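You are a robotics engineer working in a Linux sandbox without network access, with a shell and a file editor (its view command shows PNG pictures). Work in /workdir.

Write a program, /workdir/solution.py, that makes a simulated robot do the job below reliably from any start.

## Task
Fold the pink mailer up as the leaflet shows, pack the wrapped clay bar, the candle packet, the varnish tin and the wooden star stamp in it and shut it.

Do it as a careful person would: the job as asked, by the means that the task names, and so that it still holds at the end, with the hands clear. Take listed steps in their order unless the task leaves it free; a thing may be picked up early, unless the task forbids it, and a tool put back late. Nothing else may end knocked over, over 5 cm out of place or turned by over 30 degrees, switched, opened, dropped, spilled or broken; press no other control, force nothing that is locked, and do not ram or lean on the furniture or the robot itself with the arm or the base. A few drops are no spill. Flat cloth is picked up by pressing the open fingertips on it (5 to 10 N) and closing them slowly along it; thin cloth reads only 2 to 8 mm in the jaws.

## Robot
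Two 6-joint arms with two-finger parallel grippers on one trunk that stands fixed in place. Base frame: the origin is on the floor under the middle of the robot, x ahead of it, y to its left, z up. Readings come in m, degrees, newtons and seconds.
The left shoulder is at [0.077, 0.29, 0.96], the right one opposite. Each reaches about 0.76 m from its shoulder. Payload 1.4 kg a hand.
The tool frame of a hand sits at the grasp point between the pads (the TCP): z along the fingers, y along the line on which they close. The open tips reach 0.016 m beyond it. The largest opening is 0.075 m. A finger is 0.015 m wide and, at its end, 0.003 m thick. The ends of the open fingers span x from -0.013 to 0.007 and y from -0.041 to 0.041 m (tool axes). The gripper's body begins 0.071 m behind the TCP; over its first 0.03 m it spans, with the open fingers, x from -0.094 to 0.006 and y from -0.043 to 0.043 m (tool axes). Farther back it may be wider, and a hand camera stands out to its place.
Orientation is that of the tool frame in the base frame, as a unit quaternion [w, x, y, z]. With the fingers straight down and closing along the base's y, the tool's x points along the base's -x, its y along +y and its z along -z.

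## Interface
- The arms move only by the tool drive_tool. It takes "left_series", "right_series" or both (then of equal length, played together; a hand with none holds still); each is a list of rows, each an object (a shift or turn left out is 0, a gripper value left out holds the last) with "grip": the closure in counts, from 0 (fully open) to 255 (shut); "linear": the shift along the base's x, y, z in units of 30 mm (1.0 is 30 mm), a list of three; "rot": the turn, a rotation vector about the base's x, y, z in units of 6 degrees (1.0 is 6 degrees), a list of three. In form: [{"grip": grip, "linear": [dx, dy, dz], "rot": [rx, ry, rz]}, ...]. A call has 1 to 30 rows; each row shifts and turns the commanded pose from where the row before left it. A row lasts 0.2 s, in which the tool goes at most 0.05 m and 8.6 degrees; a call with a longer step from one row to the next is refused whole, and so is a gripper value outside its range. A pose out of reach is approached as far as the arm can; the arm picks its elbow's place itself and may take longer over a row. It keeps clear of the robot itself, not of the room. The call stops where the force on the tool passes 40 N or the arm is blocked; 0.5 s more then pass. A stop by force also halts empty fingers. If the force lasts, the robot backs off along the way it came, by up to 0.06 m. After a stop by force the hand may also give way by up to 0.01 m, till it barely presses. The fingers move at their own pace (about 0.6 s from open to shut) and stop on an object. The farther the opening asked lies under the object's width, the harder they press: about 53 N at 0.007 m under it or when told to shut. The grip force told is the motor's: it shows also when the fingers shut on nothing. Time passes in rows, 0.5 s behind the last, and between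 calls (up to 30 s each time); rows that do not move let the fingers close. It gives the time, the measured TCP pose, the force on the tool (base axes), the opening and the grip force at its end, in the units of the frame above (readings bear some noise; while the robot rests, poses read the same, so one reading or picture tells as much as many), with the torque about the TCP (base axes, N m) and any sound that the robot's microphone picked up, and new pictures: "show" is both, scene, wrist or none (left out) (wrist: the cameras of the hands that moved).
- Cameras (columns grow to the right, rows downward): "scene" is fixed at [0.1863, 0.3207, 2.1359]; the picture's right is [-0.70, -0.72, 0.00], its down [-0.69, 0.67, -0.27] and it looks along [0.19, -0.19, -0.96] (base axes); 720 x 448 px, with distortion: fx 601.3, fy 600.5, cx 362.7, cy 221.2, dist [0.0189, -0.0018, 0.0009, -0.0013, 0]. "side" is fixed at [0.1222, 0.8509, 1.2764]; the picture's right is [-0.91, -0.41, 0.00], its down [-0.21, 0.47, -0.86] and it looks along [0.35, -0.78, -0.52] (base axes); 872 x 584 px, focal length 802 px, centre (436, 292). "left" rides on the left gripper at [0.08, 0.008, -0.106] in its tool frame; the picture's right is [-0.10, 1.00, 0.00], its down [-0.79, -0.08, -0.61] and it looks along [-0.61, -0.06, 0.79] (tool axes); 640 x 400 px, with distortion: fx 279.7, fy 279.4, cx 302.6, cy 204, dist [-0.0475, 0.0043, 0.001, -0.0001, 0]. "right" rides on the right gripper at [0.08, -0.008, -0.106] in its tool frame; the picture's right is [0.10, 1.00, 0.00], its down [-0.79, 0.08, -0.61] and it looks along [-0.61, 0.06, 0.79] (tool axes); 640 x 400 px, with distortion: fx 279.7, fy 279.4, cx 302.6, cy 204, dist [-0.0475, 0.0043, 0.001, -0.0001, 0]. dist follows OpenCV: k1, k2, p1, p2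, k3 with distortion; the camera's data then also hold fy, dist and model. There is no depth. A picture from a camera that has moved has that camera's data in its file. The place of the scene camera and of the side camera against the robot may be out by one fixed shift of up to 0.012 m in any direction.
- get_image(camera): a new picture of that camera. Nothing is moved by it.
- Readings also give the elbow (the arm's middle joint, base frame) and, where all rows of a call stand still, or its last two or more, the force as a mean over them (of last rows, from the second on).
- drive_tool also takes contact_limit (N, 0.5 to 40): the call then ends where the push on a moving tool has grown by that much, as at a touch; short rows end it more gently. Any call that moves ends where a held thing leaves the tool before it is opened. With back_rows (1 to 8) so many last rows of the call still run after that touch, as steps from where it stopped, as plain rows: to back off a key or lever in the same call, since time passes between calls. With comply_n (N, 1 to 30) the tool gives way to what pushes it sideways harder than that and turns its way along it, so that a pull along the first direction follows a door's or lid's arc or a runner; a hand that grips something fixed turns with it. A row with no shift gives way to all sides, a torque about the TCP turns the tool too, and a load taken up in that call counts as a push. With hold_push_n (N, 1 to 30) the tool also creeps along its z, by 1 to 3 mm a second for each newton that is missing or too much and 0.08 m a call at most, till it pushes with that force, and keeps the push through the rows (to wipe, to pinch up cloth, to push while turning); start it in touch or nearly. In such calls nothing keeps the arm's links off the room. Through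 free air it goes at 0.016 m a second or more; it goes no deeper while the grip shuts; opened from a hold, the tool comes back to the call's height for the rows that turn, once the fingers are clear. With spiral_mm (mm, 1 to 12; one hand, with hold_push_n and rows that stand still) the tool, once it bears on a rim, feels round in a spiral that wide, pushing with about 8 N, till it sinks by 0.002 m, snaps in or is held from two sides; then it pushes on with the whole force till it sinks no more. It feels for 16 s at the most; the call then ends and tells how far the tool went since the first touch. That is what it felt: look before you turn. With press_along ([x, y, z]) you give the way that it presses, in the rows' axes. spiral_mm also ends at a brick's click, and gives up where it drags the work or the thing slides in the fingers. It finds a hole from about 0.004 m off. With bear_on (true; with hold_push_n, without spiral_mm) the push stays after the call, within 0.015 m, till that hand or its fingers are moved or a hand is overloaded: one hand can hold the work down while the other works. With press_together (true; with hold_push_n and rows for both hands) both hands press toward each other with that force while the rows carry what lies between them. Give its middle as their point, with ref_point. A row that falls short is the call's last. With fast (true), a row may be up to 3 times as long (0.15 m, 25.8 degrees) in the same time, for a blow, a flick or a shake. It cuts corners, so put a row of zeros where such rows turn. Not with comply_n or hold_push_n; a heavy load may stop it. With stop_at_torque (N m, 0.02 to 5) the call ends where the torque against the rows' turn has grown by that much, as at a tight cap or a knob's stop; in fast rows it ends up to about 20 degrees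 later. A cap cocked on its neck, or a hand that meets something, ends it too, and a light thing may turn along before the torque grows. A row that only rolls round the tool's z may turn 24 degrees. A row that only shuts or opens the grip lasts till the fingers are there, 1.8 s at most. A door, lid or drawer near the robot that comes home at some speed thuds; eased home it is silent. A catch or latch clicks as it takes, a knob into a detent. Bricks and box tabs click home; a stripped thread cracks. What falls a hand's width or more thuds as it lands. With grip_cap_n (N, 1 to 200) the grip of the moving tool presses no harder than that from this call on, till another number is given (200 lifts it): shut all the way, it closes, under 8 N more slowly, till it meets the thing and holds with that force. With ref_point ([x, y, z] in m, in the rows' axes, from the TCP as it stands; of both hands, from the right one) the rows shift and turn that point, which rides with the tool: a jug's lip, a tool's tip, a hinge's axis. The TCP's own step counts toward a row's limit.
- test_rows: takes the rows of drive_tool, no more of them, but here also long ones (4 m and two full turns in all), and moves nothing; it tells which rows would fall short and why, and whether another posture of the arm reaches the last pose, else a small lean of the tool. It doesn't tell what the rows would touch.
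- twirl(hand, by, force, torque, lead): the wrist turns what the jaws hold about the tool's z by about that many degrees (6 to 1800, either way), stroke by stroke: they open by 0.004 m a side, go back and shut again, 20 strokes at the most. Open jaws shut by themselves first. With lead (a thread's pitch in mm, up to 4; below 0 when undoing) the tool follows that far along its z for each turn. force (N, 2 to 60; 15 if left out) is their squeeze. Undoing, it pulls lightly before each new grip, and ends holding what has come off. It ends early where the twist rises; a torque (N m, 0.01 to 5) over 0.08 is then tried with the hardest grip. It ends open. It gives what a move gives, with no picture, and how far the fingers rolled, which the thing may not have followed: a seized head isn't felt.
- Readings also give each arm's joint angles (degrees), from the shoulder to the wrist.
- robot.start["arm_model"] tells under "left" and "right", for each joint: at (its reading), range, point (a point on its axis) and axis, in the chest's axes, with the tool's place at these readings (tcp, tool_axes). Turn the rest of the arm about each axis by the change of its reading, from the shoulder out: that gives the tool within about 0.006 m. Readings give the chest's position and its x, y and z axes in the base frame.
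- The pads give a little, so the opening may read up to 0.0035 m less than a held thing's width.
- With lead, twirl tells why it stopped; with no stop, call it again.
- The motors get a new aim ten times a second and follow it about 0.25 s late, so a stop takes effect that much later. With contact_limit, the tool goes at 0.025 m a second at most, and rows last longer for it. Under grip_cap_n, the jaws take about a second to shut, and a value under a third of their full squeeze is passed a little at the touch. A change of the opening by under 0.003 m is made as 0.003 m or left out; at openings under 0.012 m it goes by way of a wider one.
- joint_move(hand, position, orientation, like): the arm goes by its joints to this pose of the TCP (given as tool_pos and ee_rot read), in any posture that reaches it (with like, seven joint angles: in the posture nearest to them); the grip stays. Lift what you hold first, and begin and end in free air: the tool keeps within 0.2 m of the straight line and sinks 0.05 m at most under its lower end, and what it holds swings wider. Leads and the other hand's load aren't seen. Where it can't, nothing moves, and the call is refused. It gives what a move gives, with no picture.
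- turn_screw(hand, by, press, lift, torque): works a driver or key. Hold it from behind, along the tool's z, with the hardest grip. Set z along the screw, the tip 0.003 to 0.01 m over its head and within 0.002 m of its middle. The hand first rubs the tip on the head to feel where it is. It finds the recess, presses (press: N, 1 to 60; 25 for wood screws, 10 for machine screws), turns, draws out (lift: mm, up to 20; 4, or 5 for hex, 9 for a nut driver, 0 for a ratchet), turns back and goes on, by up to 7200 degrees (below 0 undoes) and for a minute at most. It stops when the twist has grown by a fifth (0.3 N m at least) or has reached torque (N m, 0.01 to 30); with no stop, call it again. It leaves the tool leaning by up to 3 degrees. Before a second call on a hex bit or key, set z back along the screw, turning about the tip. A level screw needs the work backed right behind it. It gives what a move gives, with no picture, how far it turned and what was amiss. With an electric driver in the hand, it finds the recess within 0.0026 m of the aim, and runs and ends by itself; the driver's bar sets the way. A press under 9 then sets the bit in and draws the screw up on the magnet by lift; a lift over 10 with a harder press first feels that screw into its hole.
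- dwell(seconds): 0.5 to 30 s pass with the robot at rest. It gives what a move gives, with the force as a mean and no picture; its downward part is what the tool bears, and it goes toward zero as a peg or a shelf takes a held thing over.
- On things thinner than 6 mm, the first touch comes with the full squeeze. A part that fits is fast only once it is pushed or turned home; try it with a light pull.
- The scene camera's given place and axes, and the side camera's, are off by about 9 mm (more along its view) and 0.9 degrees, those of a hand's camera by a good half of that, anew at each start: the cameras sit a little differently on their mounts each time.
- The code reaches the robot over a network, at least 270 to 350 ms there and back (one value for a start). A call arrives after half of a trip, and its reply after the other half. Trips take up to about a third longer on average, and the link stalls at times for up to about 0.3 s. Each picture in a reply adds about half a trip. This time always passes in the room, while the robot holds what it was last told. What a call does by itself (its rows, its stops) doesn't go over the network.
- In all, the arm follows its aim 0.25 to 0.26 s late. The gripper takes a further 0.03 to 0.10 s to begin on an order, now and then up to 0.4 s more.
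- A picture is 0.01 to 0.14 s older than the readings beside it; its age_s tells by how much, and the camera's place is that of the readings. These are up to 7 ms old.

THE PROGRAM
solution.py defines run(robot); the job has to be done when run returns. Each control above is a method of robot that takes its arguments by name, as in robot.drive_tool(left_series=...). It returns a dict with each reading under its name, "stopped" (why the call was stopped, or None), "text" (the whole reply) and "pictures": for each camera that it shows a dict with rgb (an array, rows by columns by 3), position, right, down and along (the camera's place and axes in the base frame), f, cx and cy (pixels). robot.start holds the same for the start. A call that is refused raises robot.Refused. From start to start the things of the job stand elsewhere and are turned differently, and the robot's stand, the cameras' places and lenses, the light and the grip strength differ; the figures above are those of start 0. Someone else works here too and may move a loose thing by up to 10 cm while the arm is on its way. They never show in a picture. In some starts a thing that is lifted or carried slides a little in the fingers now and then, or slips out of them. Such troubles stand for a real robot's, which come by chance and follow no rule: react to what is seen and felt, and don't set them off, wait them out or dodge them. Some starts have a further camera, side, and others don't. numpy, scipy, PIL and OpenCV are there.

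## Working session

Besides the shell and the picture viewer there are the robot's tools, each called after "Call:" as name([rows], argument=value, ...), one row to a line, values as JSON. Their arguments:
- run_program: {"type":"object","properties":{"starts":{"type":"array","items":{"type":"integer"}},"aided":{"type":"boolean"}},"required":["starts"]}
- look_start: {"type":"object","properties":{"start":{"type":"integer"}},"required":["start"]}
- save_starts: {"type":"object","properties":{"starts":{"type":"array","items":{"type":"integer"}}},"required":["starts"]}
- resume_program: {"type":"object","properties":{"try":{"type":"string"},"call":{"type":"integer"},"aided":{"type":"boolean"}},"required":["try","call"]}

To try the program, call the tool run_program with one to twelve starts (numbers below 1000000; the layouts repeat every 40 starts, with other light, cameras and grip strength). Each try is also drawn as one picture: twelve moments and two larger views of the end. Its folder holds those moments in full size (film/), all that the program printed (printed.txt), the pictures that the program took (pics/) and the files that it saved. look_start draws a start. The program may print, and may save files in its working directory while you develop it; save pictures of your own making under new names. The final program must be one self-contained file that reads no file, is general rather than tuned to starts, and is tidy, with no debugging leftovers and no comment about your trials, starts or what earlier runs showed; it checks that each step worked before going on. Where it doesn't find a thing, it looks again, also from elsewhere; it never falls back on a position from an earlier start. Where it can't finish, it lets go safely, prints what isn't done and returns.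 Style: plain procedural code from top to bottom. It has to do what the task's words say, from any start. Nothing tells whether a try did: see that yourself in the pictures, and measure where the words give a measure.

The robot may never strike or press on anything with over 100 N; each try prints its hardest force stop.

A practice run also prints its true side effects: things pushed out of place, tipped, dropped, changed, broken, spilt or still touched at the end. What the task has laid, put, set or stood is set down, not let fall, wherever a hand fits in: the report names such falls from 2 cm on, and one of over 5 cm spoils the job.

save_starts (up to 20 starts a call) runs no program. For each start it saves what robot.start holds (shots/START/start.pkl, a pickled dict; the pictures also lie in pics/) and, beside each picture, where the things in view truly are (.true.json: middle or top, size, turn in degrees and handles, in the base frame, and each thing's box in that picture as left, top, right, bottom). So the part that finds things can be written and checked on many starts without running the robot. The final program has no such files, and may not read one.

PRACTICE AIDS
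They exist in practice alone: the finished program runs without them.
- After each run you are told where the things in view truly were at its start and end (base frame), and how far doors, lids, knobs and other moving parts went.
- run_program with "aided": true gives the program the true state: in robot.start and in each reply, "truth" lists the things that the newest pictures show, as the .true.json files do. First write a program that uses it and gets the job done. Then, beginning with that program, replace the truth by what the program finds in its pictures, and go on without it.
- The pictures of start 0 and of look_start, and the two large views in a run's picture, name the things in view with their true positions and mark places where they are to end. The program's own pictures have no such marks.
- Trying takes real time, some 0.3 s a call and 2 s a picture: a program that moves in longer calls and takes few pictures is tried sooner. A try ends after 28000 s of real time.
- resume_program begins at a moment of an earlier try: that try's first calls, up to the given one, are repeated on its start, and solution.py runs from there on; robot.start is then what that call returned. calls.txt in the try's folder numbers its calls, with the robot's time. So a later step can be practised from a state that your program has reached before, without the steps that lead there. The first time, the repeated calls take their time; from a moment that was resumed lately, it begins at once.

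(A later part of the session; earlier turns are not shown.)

Call:
run_program(starts=[13,0,1,5,9,12,22,35], aided=true)

```text
start 13: the program ran to its end; ended at 972 s after 458 calls; force stops 0; side effects: none; picture: runs/074_start13/film.png
truly, at the start (base frame, m): pink mailer middle [0.466, -0.103, 0.741], turned -84.0 degrees; wrapped clay bar middle [0.591, 0.197, 0.749], turned 14.0 degrees; pink mailer inside top [0.47, -0.103, 0.743], turned -84.0 degrees; candle packet middle [0.428, 0.214, 0.749], turned 76.0 degrees; varnish tin middle [0.506, -0.365, 0.749], turned 58.0 degrees; wooden star stamp middle [0.551, -0.446, 0.749], turned -12.0 degrees; pink mailer right front ear middle [0.393, -0.226, 0.741], turned to -0.0 degrees (shut 90.0, open 0.0); pink mailer front wall middle [0.381, -0.112, 0.741], turned to 0.0 degrees (shut 90.0, open 0.0); pink mailer right outer wall middle [0.478, -0.225, 0.741], turned to -0.0 degrees (shut 90.0, open 0.0); pink mailer right wall top middle [0.482, -0.258, 0.741], turned to 0.0 degrees (shut 90.0, open 0.0); pink mailer right inner wall middle [0.485, -0.29, 0.741], turned to 0.0 degrees (shut 90.0, open 0.0); pink mailer left front ear middle [0.37, 0.003, 0.741], turned to -0.0 degrees (shut 90.0, open 0.0); pink mailer right back ear middle [0.562, -0.209, 0.741], turned to 0.0 degrees (shut 90.0, open 0.0); pink mailer left wall top middle [0.45, 0.052, 0.741], turned to 0.0 degrees (shut 90.0, open 0.0); pink mailer left outer wall middle [0.454, 0.019, 0.741], turned to -0.0 degrees (shut 90.0, open 0.0); pink mailer left inner wall middle [0.447, 0.084, 0.741], turned to 0.0 degrees (shut 90.0, open 0.0)
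truly, at the end (base frame, m): pink mailer middle [0.454, 0.047, 0.741], turned -76.0 degrees; wrapped clay bar middle [0.426, 0.388, 0.749], turned 59.0 degrees; pink mailer inside top [0.458, 0.048, 0.743], turned -76.0 degrees; candle packet middle [0.525, 0.369, 0.749], turned 143.0 degrees; varnish tin middle [0.445, -0.407, 0.749], turned 101.0 degrees; wooden star stamp middle [0.551, -0.446, 0.749], turned -12.0 degrees; pink mailer right inner wall middle [0.48, -0.057, 0.806], turned to 74.3 degrees (shut 90.0, open 0.0); pink mailer right wall top middle [0.486, -0.081, 0.79], turned to 30.0 degrees (shut 90.0, open 0.0); pink mailer right front ear middle [0.44, -0.05, 0.774], turned to 89.3 degrees (shut 90.0, open 0.0); pink mailer right outer wall middle [0.482, -0.062, 0.764], turned to 49.6 degrees (shut 90.0, open 0.0); pink mailer right back ear middle [0.519, -0.036, 0.776], turned to 74.1 degrees (shut 90.0, open 0.0); pink mailer front wall middle [0.393, 0.031, 0.77], turned to 78.5 degrees (shut 90.0, open 0.0); pink mailer right lid wing middle [0.593, -0.025, 0.834], turned to 0.1 degrees (shut 90.0, open 0.0); pink mailer back wall middle [0.518, 0.063, 0.77], turned to 70.9 degrees (shut 90.0, open 0.0); pink mailer lid middle [0.567, 0.075, 0.834], turned to -29.5 degrees (shut 90.0, open 0.0); pink mailer left front ear middle [0.395, 0.126, 0.774], turned to 87.7 degrees (shut 90.0, open 0.0)
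truly, parts that move: pink mailer right front ear turns from 90 (shut) to 0 (open) degrees: -0 at the start, -17.3 to 172 on the way, 89.3 at the end; pink mailer front wall turns from 90 (shut) to 0 (open) degrees: 0 at the start, 0 to 142.8 on the way, 78.5 at the end; pink mailer right outer wall turns from 90 (shut) to 0 (open) degrees: -0 at the start, -0 to 91 on the way, 49.6 at the end; pink mailer right wall top turns from 90 (shut) to 0 (open) degrees: 0 at the start, -5.1 to 67.8 on the way, 30 at the end; pink mailer right inner wall turns from 90 (shut) to 0 (open) degrees: 0 at the start, 0 to 128.1 on the way, 74.3 at the end; pink mailer left front ear turns from 90 (shut) to 0 (open) degrees: -0 at the start, -17.3 to 172 on the way, 87.7 at the end; pink mailer right back ear turns from 90 (shut) to 0 (open) degrees: 0 at the start, -2.3 to 139.6 on the way, 74.1 at the end; pink mailer left wall top turns from 90 (shut) to 0 (open) degrees: 0 at the start, 0 to 7.8 on the way, 0.7 at the end

start 0: the program ran to its end; ended at 1042 s after 493 calls; force stops 1, the hardest at 40 N; side effects: kit box lid is still touched; kit box flap is still touched; kit box left dust is still touched; picture: runs/074_start0/film.png
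truly, at the start (base frame, m): pink mailer middle [0.428, 0.015, 0.741], turned -51.0 degrees; wrapped clay bar middle [0.538, 0.466, 0.749], turned -46.0 degrees; pink mailer inside top [0.432, 0.018, 0.743], turned -51.0 degrees; candle packet middle [0.451, 0.301, 0.749], turned -18.0 degrees; varnish tin middle [0.582, -0.219, 0.749], turned -3.0 degrees; wooden star stamp middle [0.405, -0.34, 0.749], turned -125.0 degrees; pink mailer left wall top middle [0.33, 0.136, 0.741], turned to 0.0 degrees (shut 90.0, open 0.0); pink mailer left inner wall middle [0.309, 0.161, 0.741], turned to 0.0 degrees (shut 90.0, open 0.0); pink mailer left outer wall middle [0.351, 0.111, 0.741], turned to -0.0 degrees (shut 90.0, open 0.0); pink mailer left front ear middle [0.29, 0.051, 0.741], turned to -0.0 degrees (shut 90.0, open 0.0); pink mailer left back ear middle [0.421, 0.158, 0.741], turned to 0.0 degrees (shut 90.0, open 0.0); pink mailer front wall middle [0.362, -0.039, 0.741], turned to 0.0 degrees (shut 90.0, open 0.0); pink mailer back wall middle [0.495, 0.07, 0.741], turned to -0.0 degrees (shut 90.0, open 0.0); pink mailer left lid wing middle [0.495, 0.204, 0.741], turned to 0.0 degrees (shut 90.0, open 0.0); pink mailer right front ear middle [0.436, -0.127, 0.741], turned to -0.0 degrees (shut 90.0, open 0.0); pink mailer lid middle [0.56, 0.123, 0.741], turned to -0.0 degrees (shut 90.0, open 0.0)
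truly, at the end (base frame, m): pink mailer middle [0.443, 0.01, 0.742], turned -88.0 degrees; wrapped clay bar middle [0.454, 0.042, 0.752], turned -88.0 degrees; pink mailer inside top [0.447, 0.01, 0.743], turned -88.0 degrees; candle packet middle [0.404, 0.041, 0.752], turned 93.0 degrees; varnish tin middle [0.458, -0.035, 0.753], turned 37.0 degrees; wooden star stamp middle [0.42, -0.034, 0.752], turned -81.0 degrees; pink mailer left lid wing middle [0.484, 0.115, 0.855], turned to 3.1 degrees (shut 90.0, open 0.0); pink mailer tuck flap middle [0.454, 0.01, 0.914], turned to 67.3 degrees (shut 90.0, open 0.0); pink mailer left wall top middle [0.44, 0.1, 0.801], turned to 87.5 degrees (shut 90.0, open 0.0); pink mailer lid middle [0.489, 0.011, 0.855], turned to 9.9 degrees (shut 90.0, open 0.0); pink mailer right lid wing middle [0.493, -0.092, 0.855], turned to 0.1 degrees (shut 90.0, open 0.0); pink mailer left back ear middle [0.471, 0.101, 0.77], turned to 89.5 degrees (shut 90.0, open 0.0); pink mailer left inner wall middle [0.44, 0.096, 0.772], turned to 91.8 degrees (shut 90.0, open 0.0); pink mailer left outer wall middle [0.44, 0.103, 0.771], turned to 89.5 degrees (shut 90.0, open 0.0); pink mailer right wall top middle [0.447, -0.081, 0.801], turned to 83.7 degrees (shut 90.0, open 0.0); pink mailer left front ear middle [0.408, 0.098, 0.77], turned to 89.5 degrees (shut 90.0, open 0.0)
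truly, parts that move: pink mailer left wall top turns from 90 (shut) to 0 (open) degrees: 0 at the start, 0 to 99.4 on the way, 87.5 at the end; pink mailer left inner wall turns from 90 (shut) to 0 (open) degrees: 0 at the start, 0 to 110.3 on the way, 91.8 at the end; pink mailer left outer wall turns from 90 (shut) to 0 (open) degrees: -0 at the start, -0 to 90.4 on the way, 89.5 at the end; pink mailer left front ear turns from 90 (shut) to 0 (open) degrees: -0 at the start, -13.5 to 172 on the way, 89.5 at the end; pink mailer left back ear turns from 90 (shut) to 0 (open) degrees: 0 at the start, -8 to 143.4 on the way, 89.5 at the end; pink mailer front wall turns from 90 (shut) to 0 (open) degrees: 0 at the start, 0 to 141.3 on the way, 89.3 at the end; pink mailer back wall turns from 90 (shut) to 0 (open) degrees: -0 at the start, -0 to 141.5 on the way, 90.6 at the end; pink mailer left lid wing turns from 90 (shut) to 0 (open) degrees: 0 at the start, 0 to 38.4 on the way, 3.1 at the end

start 1: the program ran to its end; ended at 961 s after 460 calls; force stops 0; side effects: none; picture: runs/074_start1/film.png
truly, at the start (base frame, m): pink mailer middle [0.382, -0.031, 0.741], turned -111.0 degrees; wrapped clay bar middle [0.3, 0.255, 0.749], turned -34.0 degrees; pink mailer inside top [0.386, -0.033, 0.743], turned -111.0 degrees; candle packet middle [0.47, 0.27, 0.749], turned -3.0 degrees; varnish tin middle [0.443, -0.276, 0.749], turned -22.0 degrees; wooden star stamp middle [0.429, -0.359, 0.749], turned 30.0 degrees; pink mailer right inner wall middle [0.314, -0.206, 0.741], turned to 0.0 degrees (shut 90.0, open 0.0); pink mailer right wall top middle [0.325, -0.176, 0.741], turned to 0.0 degrees (shut 90.0, open 0.0);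 pink mailer right outer wall middle [0.337, -0.146, 0.741], turned to -0.0 degrees (shut 90.0, open 0.0); pink mailer right back ear middle [0.419, -0.169, 0.741], turned to 0.0 degrees (shut 90.0, open 0.0); pink mailer right front ear middle [0.261, -0.107, 0.741], turned to -0.0 degrees (shut 90.0, open 0.0); pink mailer left front ear middle [0.345, 0.107, 0.741], turned to -0.0 degrees (shut 90.0, open 0.0); pink mailer right lid wing middle [0.504, -0.19, 0.741], turned to 0.0 degrees (shut 90.0, open 0.0); pink mailer back wall middle [0.462, -0.063, 0.741], turned to -0.0 degrees (shut 90.0, open 0.0); pink mailer front wall middle [0.302, 0.0, 0.741], turned to 0.0 degrees (shut 90.0, open 0.0); pink mailer left outer wall middle [0.427, 0.083, 0.741], turned to -0.0 degrees (shut 90.0, open 0.0)
truly, at the end (base frame, m): pink mailer middle [0.444, -0.006, 0.741], turned -87.0 degrees; wrapped clay bar middle [0.387, 0.382, 0.749], turned 60.0 degrees; pink mailer inside top [0.448, -0.006, 0.743], turned -87.0 degrees; candle packet middle [0.484, 0.423, 0.749], turned 62.0 degrees; varnish tin middle [0.361, -0.434, 0.749], turned -4.0 degrees; wooden star stamp middle [0.429, -0.359, 0.749], turned 30.0 degrees; pink mailer left inner wall middle [0.439, 0.096, 0.804], turned to 73.5 degrees (shut 90.0, open 0.0); pink mailer left wall top middle [0.438, 0.124, 0.791], turned to 36.3 degrees (shut 90.0, open 0.0); pink mailer left front ear middle [0.401, 0.082, 0.775], turned to 90.0 degrees (shut 90.0, open 0.0); pink mailer left outer wall middle [0.439, 0.105, 0.765], turned to 51.5 degrees (shut 90.0, open 0.0); pink mailer left back ear middle [0.483, 0.091, 0.776], turned to 76.8 degrees (shut 90.0, open 0.0); pink mailer left lid wing middle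 [0.558, 0.103, 0.834], turned to 0.1 degrees (shut 90.0, open 0.0); pink mailer front wall middle [0.381, -0.009, 0.77], turned to 75.9 degrees (shut 90.0, open 0.0); pink mailer lid middle [0.562, -0.001, 0.833], turned to -29.1 degrees (shut 90.0, open 0.0); pink mailer back wall middle [0.511, -0.003, 0.769], turned to 70.3 degrees (shut 90.0, open 0.0); pink mailer tuck flap middle [0.622, 0.002, 0.887], turned to 0.8 degrees (shut 90.0, open 0.0)
truly, parts that move: pink mailer right inner wall turns from 90 (shut) to 0 (open) degrees: 0 at the start, 0 to 7.9 on the way, 0.7 at the end; pink mailer right wall top turns from 90 (shut) to 0 (open) degrees: 0 at the start, 0 to 8.8 on the way, 0.6 at the end; pink mailer right outer wall turns from 90 (shut) to 0 (open) degrees: -0 at the start, -0 to 86.3 on the way, 28.9 at the end; pink mailer right back ear turns from 90 (shut) to 0 (open) degrees: 0 at the start, -1.5 to 140.3 on the way, 74.3 at the end; pink mailer right front ear turns from 90 (shut) to 0 (open) degrees: -0 at the start, -6.6 to 172 on the way, 91.9 at the end; pink mailer left front ear turns from 90 (shut) to 0 (open) degrees: -0 at the start, -6.6 to 172 on the way, 90 at the end; pink mailer right lid wing turns from 90 (shut) to 0 (open) degrees: 0 at the start, 0 to 0.2 on the way, 0.1 at the end; pink mailer back wall turns from 90 (shut) to 0 (open) degrees: -0 at the start, -0 to 140.7 on the way, 70.3 at the end

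start 5: the program ran to its end; ended at 962 s after 448 calls; force stops 0; side effects: none; picture: runs/074_start5/film.png
truly, at the start (base frame, m): pink mailer middle [0.372, -0.114, 0.741], turned -120.0 degrees; wrapped clay bar middle [0.301, 0.11, 0.749], turned 110.0 degrees; pink mailer inside top [0.375, -0.116, 0.743], turned -120.0 degrees; candle packet middle [0.467, 0.191, 0.749], turned 33.0 degrees; varnish tin middle [0.392, -0.406, 0.749], turned 35.0 degrees; wooden star stamp middle [0.334, -0.505, 0.749], turned -91.0 degrees; pink mailer front wall middle [0.298, -0.071, 0.741], turned to 0.0 degrees (shut 90.0, open 0.0); pink mailer right back ear middle [0.387, -0.256, 0.741], turned to 0.0 degrees (shut 90.0, open 0.0); pink mailer left front ear middle [0.356, 0.028, 0.741], turned to -0.0 degrees (shut 90.0, open 0.0); pink mailer right inner wall middle [0.277, -0.277, 0.741], turned to 0.0 degrees (shut 90.0, open 0.0); pink mailer right wall top middle [0.294, -0.249, 0.741], turned to 0.0 degrees (shut 90.0, open 0.0); pink mailer right lid wing middle [0.468, -0.289, 0.741], turned to 0.0 degrees (shut 90.0, open 0.0); pink mailer right outer wall middle [0.31, -0.22, 0.741], turned to -0.0 degrees (shut 90.0, open 0.0); pink mailer left outer wall middle [0.433, -0.007, 0.741], turned to -0.0 degrees (shut 90.0, open 0.0); pink mailer right front ear middle [0.241, -0.171, 0.741], turned to -0.0 degrees (shut 90.0, open 0.0); pink mailer left wall top middle [0.45, 0.021, 0.741], turned to 0.0 degrees (shut 90.0, open 0.0)
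truly, at the end (base frame, m): pink mailer middle [0.43, -0.029, 0.741], turned -88.0 degrees; wrapped clay bar middle [0.388, 0.385, 0.749], turned -121.0 degrees; pink mailer inside top [0.434, -0.028, 0.743], turned -88.0 degrees; candle packet middle [0.505, 0.364, 0.749], turned 53.0 degrees; varnish tin middle [0.392, -0.406, 0.749], turned 35.0 degrees; wooden star stamp middle [0.334, -0.505, 0.749], turned -91.0 degrees; pink mailer left inner wall middle [0.427, 0.075, 0.805], turned to 73.3 degrees (shut 90.0, open 0.0); pink mailer left wall top middle [0.426, 0.102, 0.791], turned to 32.9 degrees (shut 90.0, open 0.0); pink mailer left front ear middle [0.389, 0.06, 0.774], turned to 89.9 degrees (shut 90.0, open 0.0); pink mailer left outer wall middle [0.426, 0.083, 0.765], turned to 51.4 degrees (shut 90.0, open 0.0); pink mailer left back ear middle [0.469, 0.068, 0.776], turned to 77.7 degrees (shut 90.0, open 0.0); pink mailer left lid wing middle [0.544, 0.079, 0.834], turned to 0.1 degrees (shut 90.0, open 0.0); pink mailer front wall middle [0.368, -0.031, 0.77], turned to 78.4 degrees (shut 90.0, open 0.0); pink mailer lid middle [0.547, -0.025, 0.833], turned to -30.1 degrees (shut 90.0, open 0.0); pink mailer back wall middle [0.496, -0.026, 0.77], turned to 71.2 degrees (shut 90.0, open 0.0); pink mailer tuck flap middle [0.608, -0.023, 0.887], turned to 0.8 degrees (shut 90.0, open 0.0)
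truly, parts that move: pink mailer front wall turns from 90 (shut) to 0 (open) degrees: 0 at the start, 0 to 142.6 on the way, 78.4 at the end; pink mailer right back ear turns from 90 (shut) to 0 (open) degrees: 0 at the start, -3 to 142.5 on the way, 76.1 at the end; pink mailer left front ear turns from 90 (shut) to 0 (open) degrees: -0 at the start, -16.8 to 172 on the way, 89.9 at the end; pink mailer right inner wall turns from 90 (shut) to 0 (open) degrees: 0 at the start, 0 to 7.5 on the way, 0.7 at the end; pink mailer right wall top turns from 90 (shut) to 0 (open) degrees: 0 at the start, 0 to 8.5 on the way, 0.7 at the end; pink mailer right lid wing turns from 90 (shut) to 0 (open) degrees: 0 at the start, 0 to 0.1 on the way, 0 at the end; pink mailer right outer wall turns from 90 (shut) to 0 (open) degrees: -0 at the start, -0 to 85.8 on the way, 27.2 at the end; pink mailer left outer wall turns from 90 (shut) to 0 (open) degrees: -0 at the start, -0 to 90.6 on the way, 51.4 at the end

start 9: the program ran to its end; ended at 745 s after 347 calls; force stops 0; side effects: kit box front is still touched; kit box left front ear is still touched; kit box right inner is still touched; picture: runs/074_start9/film.png
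truly, at the start (base frame, m): pink mailer middle [0.398, -0.099, 0.741], turned -6.0 degrees; wrapped clay bar middle [0.494, 0.312, 0.749], turned 29.0 degrees; pink mailer inside top [0.399, -0.095, 0.743], turned -6.0 degrees; candle packet middle [0.519, 0.442, 0.749], turned 27.0 degrees; varnish tin middle [0.36, -0.276, 0.749], turned -77.0 degrees; wooden star stamp middle [0.628, -0.272, 0.749], turned -130.0 degrees; pink mailer front wall middle [0.39, -0.184, 0.741], turned to 0.0 degrees (shut 90.0, open 0.0); pink mailer left front ear middle [0.276, -0.172, 0.741], turned to -0.0 degrees (shut 90.0, open 0.0); pink mailer left outer wall middle [0.276, -0.087, 0.741], turned to -0.0 degrees (shut 90.0, open 0.0); pink mailer left wall top middle [0.243, -0.083, 0.741], turned to -0.0 degrees (shut 90.0, open 0.0); pink mailer left inner wall middle [0.211, -0.08, 0.741], turned to -0.0 degrees (shut 90.0, open 0.0); pink mailer right front ear middle [0.504, -0.195, 0.741], turned to -0.0 degrees (shut 90.0, open 0.0); pink mailer back wall middle [0.407, -0.013, 0.741], turned to -0.0 degrees (shut 90.0, open 0.0); pink mailer left back ear middle [0.293, -0.003, 0.741], turned to 0.0 degrees (shut 90.0, open 0.0); pink mailer right outer wall middle [0.521, -0.111, 0.741], turned to -0.0 degrees (shut 90.0, open 0.0); pink mailer right wall top middle [0.553, -0.115, 0.741], turned to 0.0 degrees (shut 90.0, open 0.0)
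truly, at the end (base frame, m): pink mailer middle [0.43, -0.01, 0.742], turned -90.0 degrees; wrapped clay bar middle [0.405, 0.37, 0.749], turned 56.0 degrees; pink mailer inside top [0.434, -0.01, 0.743], turned -90.0 degrees; candle packet middle [0.519, 0.442, 0.749], turned 27.0 degrees; varnish tin middle [0.407, -0.406, 0.749], turned -46.0 degrees; wooden star stamp middle [0.515, -0.365, 0.749], turned -54.0 degrees; pink mailer left outer wall middle [0.43, 0.109, 0.757], turned to 31.7 degrees (shut 90.0, open 0.0); pink mailer left front ear middle [0.399, 0.079, 0.769], turned to 92.8 degrees (shut 90.0, open 0.0); pink mailer right front ear middle [0.399, -0.099, 0.769], turned to 90.7 degrees (shut 90.0, open 0.0); pink mailer front wall middle [0.374, -0.01, 0.771], turned to 91.3 degrees (shut 90.0, open 0.0); pink mailer left back ear middle [0.487, 0.098, 0.775], turned to 44.9 degrees (shut 90.0, open 0.0); pink mailer left wall top middle [0.43, 0.137, 0.774], turned to 0.9 degrees (shut 90.0, open 0.0); pink mailer right outer wall middle [0.43, -0.125, 0.761], turned to 40.9 degrees (shut 90.0, open 0.0); pink mailer left inner wall middle [0.429, 0.164, 0.792], turned to 0.9 degrees (shut 90.0, open 0.0); pink mailer right wall top middle [0.43, -0.15, 0.783], turned to 0.9 degrees (shut 90.0, open 0.0); pink mailer back wall middle [0.503, -0.009, 0.766], turned to 56.0 degrees (shut 90.0, open 0.0)
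truly, parts that move: pink mailer front wall turns from 90 (shut) to 0 (open) degrees: 0 at the start, -0.2 to 136.1 on the way, 91.3 at the end; pink mailer left front ear turns from 90 (shut) to 0 (open) degrees: -0 at the start, -3 to 172 on the way, 92.8 at the end; pink mailer left outer wall turns from 90 (shut) to 0 (open) degrees: -0 at the start, -0 to 87.2 on the way, 31.7 at the end; pink mailer left wall top turns from 90 (shut) to 0 (open) degrees: -0 at the start, -0 to 9.9 on the way, 0.9 at the end; pink mailer left inner wall turns from 90 (shut) to 0 (open) degrees: -0 at the start, -0 to 8.6 on the way, 0.9 at the end; pink mailer right front ear turns from 90 (shut) to 0 (open) degrees: -0 at the start, -3 to 172 on the way, 90.7 at the end; pink mailer back wall turns from 90 (shut) to 0 (open) degrees: -0 at the start, -0 to 142.1 on the way, 56 at the end; pink mailer left back ear turns from 90 (shut) to 0 (open) degrees: 0 at the start, -9.6 to 87.3 on the way, 44.9 at the end

start 12: the program ran to its end; ended at 960 s after 455 calls; force stops 0; side effects: none; picture: runs/074_start12/film.png
truly, at the start (base frame, m): pink mailer middle [0.52, -0.119, 0.741], turned 159.0 degrees; wrapped clay bar middle [0.536, 0.085, 0.749], turned 160.0 degrees; pink mailer inside top [0.518, -0.123, 0.743], turned 159.0 degrees; candle packet middle [0.701, 0.026, 0.749], turned -157.0 degrees; varnish tin middle [0.576, -0.467, 0.749], turned -168.0 degrees; wooden star stamp middle [0.723, -0.44, 0.749], turned -161.0 degrees; roller hand crank middle [0.544, 0.538, 0.761], turned -82.0 degrees; roller side plate middle [0.66, 0.569, 0.758], turned -90.0 degrees; pink mailer tuck flap middle [0.429, -0.354, 0.741], turned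 to -0.0 degrees (shut 90.0, open 0.0); cheek rest middle [0.66, 0.565, 0.746], turned -90.0 degrees; pink mailer right lid wing middle [0.361, -0.242, 0.741], turned to 0.0 degrees (shut 90.0, open 0.0); pink mailer lid middle [0.458, -0.278, 0.741], turned to -0.0 degrees (shut 90.0, open 0.0)
truly, at the end (base frame, m): pink mailer middle [0.438, -0.04, 0.741], turned -90.0 degrees; wrapped clay bar middle [0.423, 0.375, 0.749], turned -122.0 degrees; pink mailer inside top [0.442, -0.04, 0.743], turned -90.0 degrees; candle packet middle [0.541, 0.397, 0.749], turned -125.0 degrees; varnish tin middle [0.576, -0.467, 0.749], turned -168.0 degrees; wooden star stamp middle [0.473, -0.475, 0.749], turned -160.0 degrees; pink mailer left inner wall middle [0.438, 0.064, 0.804], turned to 73.0 degrees (shut 90.0, open 0.0); pink mailer left wall top middle [0.438, 0.091, 0.791], turned to 35.2 degrees (shut 90.0, open 0.0); pink mailer right front ear middle [0.4, -0.13, 0.774], turned to 88.7 degrees (shut 90.0, open 0.0); pink mailer right back ear middle [0.481, -0.136, 0.776], turned to 76.7 degrees (shut 90.0, open 0.0); pink mailer left front ear middle [0.4, 0.05, 0.774], turned to 89.9 degrees (shut 90.0, open 0.0); pink mailer left back ear middle [0.481, 0.056, 0.776], turned to 75.2 degrees (shut 90.0, open 0.0); pink mailer right lid wing middle [0.557, -0.144, 0.834], turned to 0.1 degrees (shut 90.0, open 0.0); pink mailer right wall top middle [0.438, -0.186, 0.775], turned to 0.7 degrees (shut 90.0, open 0.0); pink mailer left lid wing middle [0.557, 0.064, 0.834], turned to 0.0 degrees (shut 90.0, open 0.0); pink mailer right inner wall middle [0.438, -0.213, 0.793], turned to 0.8 degrees (shut 90.0, open 0.0)
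truly, parts that move: pink mailer tuck flap turns from 90 (shut) to 0 (open) degrees: -0 at the start, -5.4 to 4 on the way, 0.9 at the end; pink mailer right lid wing turns from 90 (shut) to 0 (open) degrees: 0 at the start, 0 to 0.2 on the way, 0.1 at the end; pink mailer lid turns from 90 (shut) to 0 (open) degrees: -0 at the start, -60.2 to 19.5 on the way, -28.7 at the end; pink mailer left lid wing turns from 90 (shut) to 0 (open) degrees: 0 at the start, 0 to 0.1 on the way, 0 at the end; pink mailer right back ear turns from 90 (shut) to 0 (open) degrees: 0 at the start, -6.7 to 143.8 on the way, 76.7 at the end; pink mailer back wall turns from 90 (shut) to 0 (open) degrees: -0 at the start, -0 to 140.7 on the way, 73 at the end; pink mailer right outer wall turns from 90 (shut) to 0 (open) degrees: -0 at the start, -0.8 to 87.1 on the way, 30.9 at the end; pink mailer right wall top turns from 90 (shut) to 0 (open) degrees: -0 at the start, -0.1 to 8.7 on the way, 0.7 at the end

start 22: the program ran to its end; ended at 825 s after 373 calls; force stops 0; side effects: none; picture: runs/074_start22/film.png
truly, at the start (base frame, m): pink mailer middle [0.428, 0.029, 0.741], turned -97.0 degrees; wrapped clay bar middle [0.529, 0.364, 0.749], turned -45.0 degrees; pink mailer inside top [0.432, 0.029, 0.743], turned -97.0 degrees; candle packet middle [0.503, 0.287, 0.749], turned -161.0 degrees; varnish tin middle [0.566, -0.176, 0.749], turned 106.0 degrees; wooden star stamp middle [0.494, -0.242, 0.749], turned 118.0 degrees; pink mailer left front ear middle [0.358, 0.154, 0.741], turned to -0.0 degrees (shut 90.0, open 0.0); pink mailer left wall top middle [0.447, 0.184, 0.741], turned to 0.0 degrees (shut 90.0, open 0.0); pink mailer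 left outer wall middle [0.443, 0.151, 0.741], turned to -0.0 degrees (shut 90.0, open 0.0); pink mailer left inner wall middle [0.451, 0.216, 0.741], turned to 0.0 degrees (shut 90.0, open 0.0); pink mailer left back ear middle [0.526, 0.132, 0.741], turned to 0.0 degrees (shut 90.0, open 0.0); pink mailer front wall middle [0.343, 0.04, 0.741], turned to 0.0 degrees (shut 90.0, open 0.0); pink mailer back wall middle [0.513, 0.018, 0.741], turned to -0.0 degrees (shut 90.0, open 0.0); pink mailer left lid wing middle [0.611, 0.11, 0.741], turned to 0.0 degrees (shut 90.0, open 0.0); pink mailer right front ear middle [0.329, -0.074, 0.741], turned to -0.0 degrees (shut 90.0, open 0.0); pink mailer lid middle [0.597, 0.008, 0.741], turned to -0.0 degrees (shut 90.0, open 0.0)
truly, at the end (base frame, m): pink mailer middle [0.439, -0.026, 0.741], turned -90.0 degrees; wrapped clay bar middle [0.529, 0.364, 0.749], turned -45.0 degrees; pink mailer inside top [0.443, -0.026, 0.743], turned -90.0 degrees; candle packet middle [0.429, 0.374, 0.749], turned -124.0 degrees; varnish tin middle [0.41, -0.388, 0.749], turned 116.0 degrees; wooden star stamp middle [0.53, -0.37, 0.749], turned 126.0 degrees; pink mailer left inner wall middle [0.44, 0.082, 0.805], turned to 71.5 degrees (shut 90.0, open 0.0); pink mailer left wall top middle [0.44, 0.108, 0.789], turned to 35.0 degrees (shut 90.0, open 0.0); pink mailer left front ear middle [0.402, 0.065, 0.774], turned to 89.5 degrees (shut 90.0, open 0.0); pink mailer left outer wall middle [0.44, 0.088, 0.764], turned to 47.9 degrees (shut 90.0, open 0.0); pink mailer left back ear middle [0.483, 0.071, 0.776], turned to 74.6 degrees (shut 90.0, open 0.0); pink mailer left lid wing middle [0.558, 0.077, 0.834], turned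 to 0.1 degrees (shut 90.0, open 0.0); pink mailer front wall middle [0.377, -0.025, 0.77], turned to 78.2 degrees (shut 90.0, open 0.0); pink mailer lid middle [0.557, -0.026, 0.833], turned to -29.3 degrees (shut 90.0, open 0.0); pink mailer back wall middle [0.506, -0.026, 0.769], turned to 70.3 degrees (shut 90.0, open 0.0); pink mailer tuck flap middle [0.618, -0.027, 0.886], turned to 1.0 degrees (shut 90.0, open 0.0)
truly, parts that move: pink mailer left front ear turns from 90 (shut) to 0 (open) degrees: -0 at the start, -16.2 to 172 on the way, 89.5 at the end; pink mailer left wall top turns from 90 (shut) to 0 (open) degrees: 0 at the start, 0 to 68.5 on the way, 35 at the end; pink mailer left outer wall turns from 90 (shut) to 0 (open) degrees: -0 at the start, -0 to 90.5 on the way, 47.9 at the end; pink mailer left inner wall turns from 90 (shut) to 0 (open) degrees: 0 at the start, 0 to 124.3 on the way, 71.5 at the end; pink mailer left back ear turns from 90 (shut) to 0 (open) degrees: 0 at the start, -2.2 to 140.4 on the way, 74.6 at the end; pink mailer front wall turns from 90 (shut) to 0 (open) degrees: 0 at the start, 0 to 142.4 on the way, 78.2 at the end; pink mailer back wall turns from 90 (shut) to 0 (open) degrees: -0 at the start, -0 to 141.5 on the way, 70.3 at the end; pink mailer left lid wing turns from 90 (shut) to 0 (open) degrees: 0 at the start, 0 to 0.1 on the way, 0.1 at the end

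start 35: the program ran to its end; ended at 1015 s after 465 calls; force stops 0; side effects: none; picture: runs/074_start35/film.png
truly, at the start (base frame, m): pink mailer middle [0.473, -0.073, 0.741], turned 65.0 degrees; wrapped clay bar middle [0.616, 0.271, 0.749], turned -137.0 degrees; pink mailer inside top [0.47, -0.071, 0.743], turned 65.0 degrees; candle packet middle [0.273, 0.324, 0.749], turned 36.0 degrees; varnish tin middle [0.298, -0.205, 0.749], turned 93.0 degrees; wooden star stamp middle [0.523, -0.277, 0.749], turned -75.0 degrees; pink mailer right lid wing middle [0.361, 0.093, 0.741], turned to 0.0 degrees (shut 90.0, open 0.0); pink mailer tuck flap middle [0.245, 0.033, 0.741], turned to -0.0 degrees (shut 90.0, open 0.0); pink mailer lid middle [0.319, -0.001, 0.741], turned to -0.0 degrees (shut 90.0, open 0.0); pink mailer left back ear middle [0.348, -0.141, 0.741], turned to 0.0 degrees (shut 90.0, open 0.0); pink mailer left lid wing middle [0.274, -0.095, 0.741], turned to 0.0 degrees (shut 90.0, open 0.0); pink mailer right back ear middle [0.445, 0.067, 0.741], turned to 0.0 degrees (shut 90.0, open 0.0); pink mailer back wall middle [0.395, -0.037, 0.741], turned to -0.0 degrees (shut 90.0, open 0.0); pink mailer left wall top middle [0.408, -0.214, 0.741], turned to 0.0 degrees (shut 90.0, open 0.0); pink mailer left outer wall middle [0.422, -0.184, 0.741], turned to -0.0 degrees (shut 90.0, open 0.0); pink mailer left inner wall middle [0.394, -0.243, 0.741], turned to 0.0 degrees (shut 90.0, open 0.0)
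truly, at the end (base frame, m): pink mailer middle [0.44, 0.014, 0.741], turned -89.0 degrees; wrapped clay bar middle [0.418, 0.377, 0.749], turned -123.0 degrees; pink mailer inside top [0.444, 0.014, 0.743], turned -89.0 degrees; candle packet middle [0.321, 0.378, 0.749], turned 63.0 degrees; varnish tin middle [0.395, -0.38, 0.749], turned 83.0 degrees; pink mailer right inner wall middle [0.443, -0.089, 0.805], turned to 72.8 degrees (shut 90.0, open 0.0); pink mailer right wall top middle [0.443, -0.116, 0.791], turned to 35.3 degrees (shut 90.0, open 0.0); pink mailer right front ear middle [0.405, -0.077, 0.774], turned to 89.9 degrees (shut 90.0, open 0.0); pink mailer right outer wall middle [0.443, -0.098, 0.765], turned to 51.2 degrees (shut 90.0, open 0.0); pink mailer right back ear middle [0.485, -0.08, 0.776], turned to 76.5 degrees (shut 90.0, open 0.0); pink mailer right lid wing middle [0.561, -0.087, 0.834], turned to 0.0 degrees (shut 90.0, open 0.0); pink mailer front wall middle [0.378, 0.013, 0.77], turned to 78.2 degrees (shut 90.0, open 0.0); pink mailer lid middle [0.558, 0.017, 0.833], turned to -29.8 degrees (shut 90.0, open 0.0); pink mailer back wall middle [0.507, 0.016, 0.77], turned to 70.8 degrees (shut 90.0, open 0.0); pink mailer left front ear middle [0.4, 0.103, 0.774], turned to 89.6 degrees (shut 90.0, open 0.0); pink mailer tuck flap middle [0.618, 0.018, 0.886], turned to 0.6 degrees (shut 90.0, open 0.0)
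truly, parts that move: pink mailer right lid wing turns from 90 (shut) to 0 (open) degrees: 0 at the start, 0 to 0.1 on the way, 0 at the end; pink mailer tuck flap turns from 90 (shut) to 0 (open) degrees: -0 at the start, -3.9 to 4 on the way, 0.6 at the end; pink mailer lid turns from 90 (shut) to 0 (open) degrees: -0 at the start, -61.1 to 20 on the way, -29.8 at the end; pink mailer left back ear turns from 90 (shut) to 0 (open) degrees: 0 at the start, -8.7 to 141.8 on the way, 75.9 at the end; pink mailer left lid wing turns from 90 (shut) to 0 (open) degrees: 0 at the start, 0 to 0.2 on the way, 0.1 at the end; pink mailer right back ear turns from 90 (shut) to 0 (open) degrees: 0 at the start, -2.3 to 143.1 on the way, 76.5 at the end; pink mailer back wall turns from 90 (shut) to 0 (open) degrees: -0 at the start, -0 to 141.7 on the way, 70.8 at the end; pink mailer left wall top turns from 90 (shut) to 0 (open) degrees: 0 at the start, 0 to 8.1 on the way, 0.6 at the end
```

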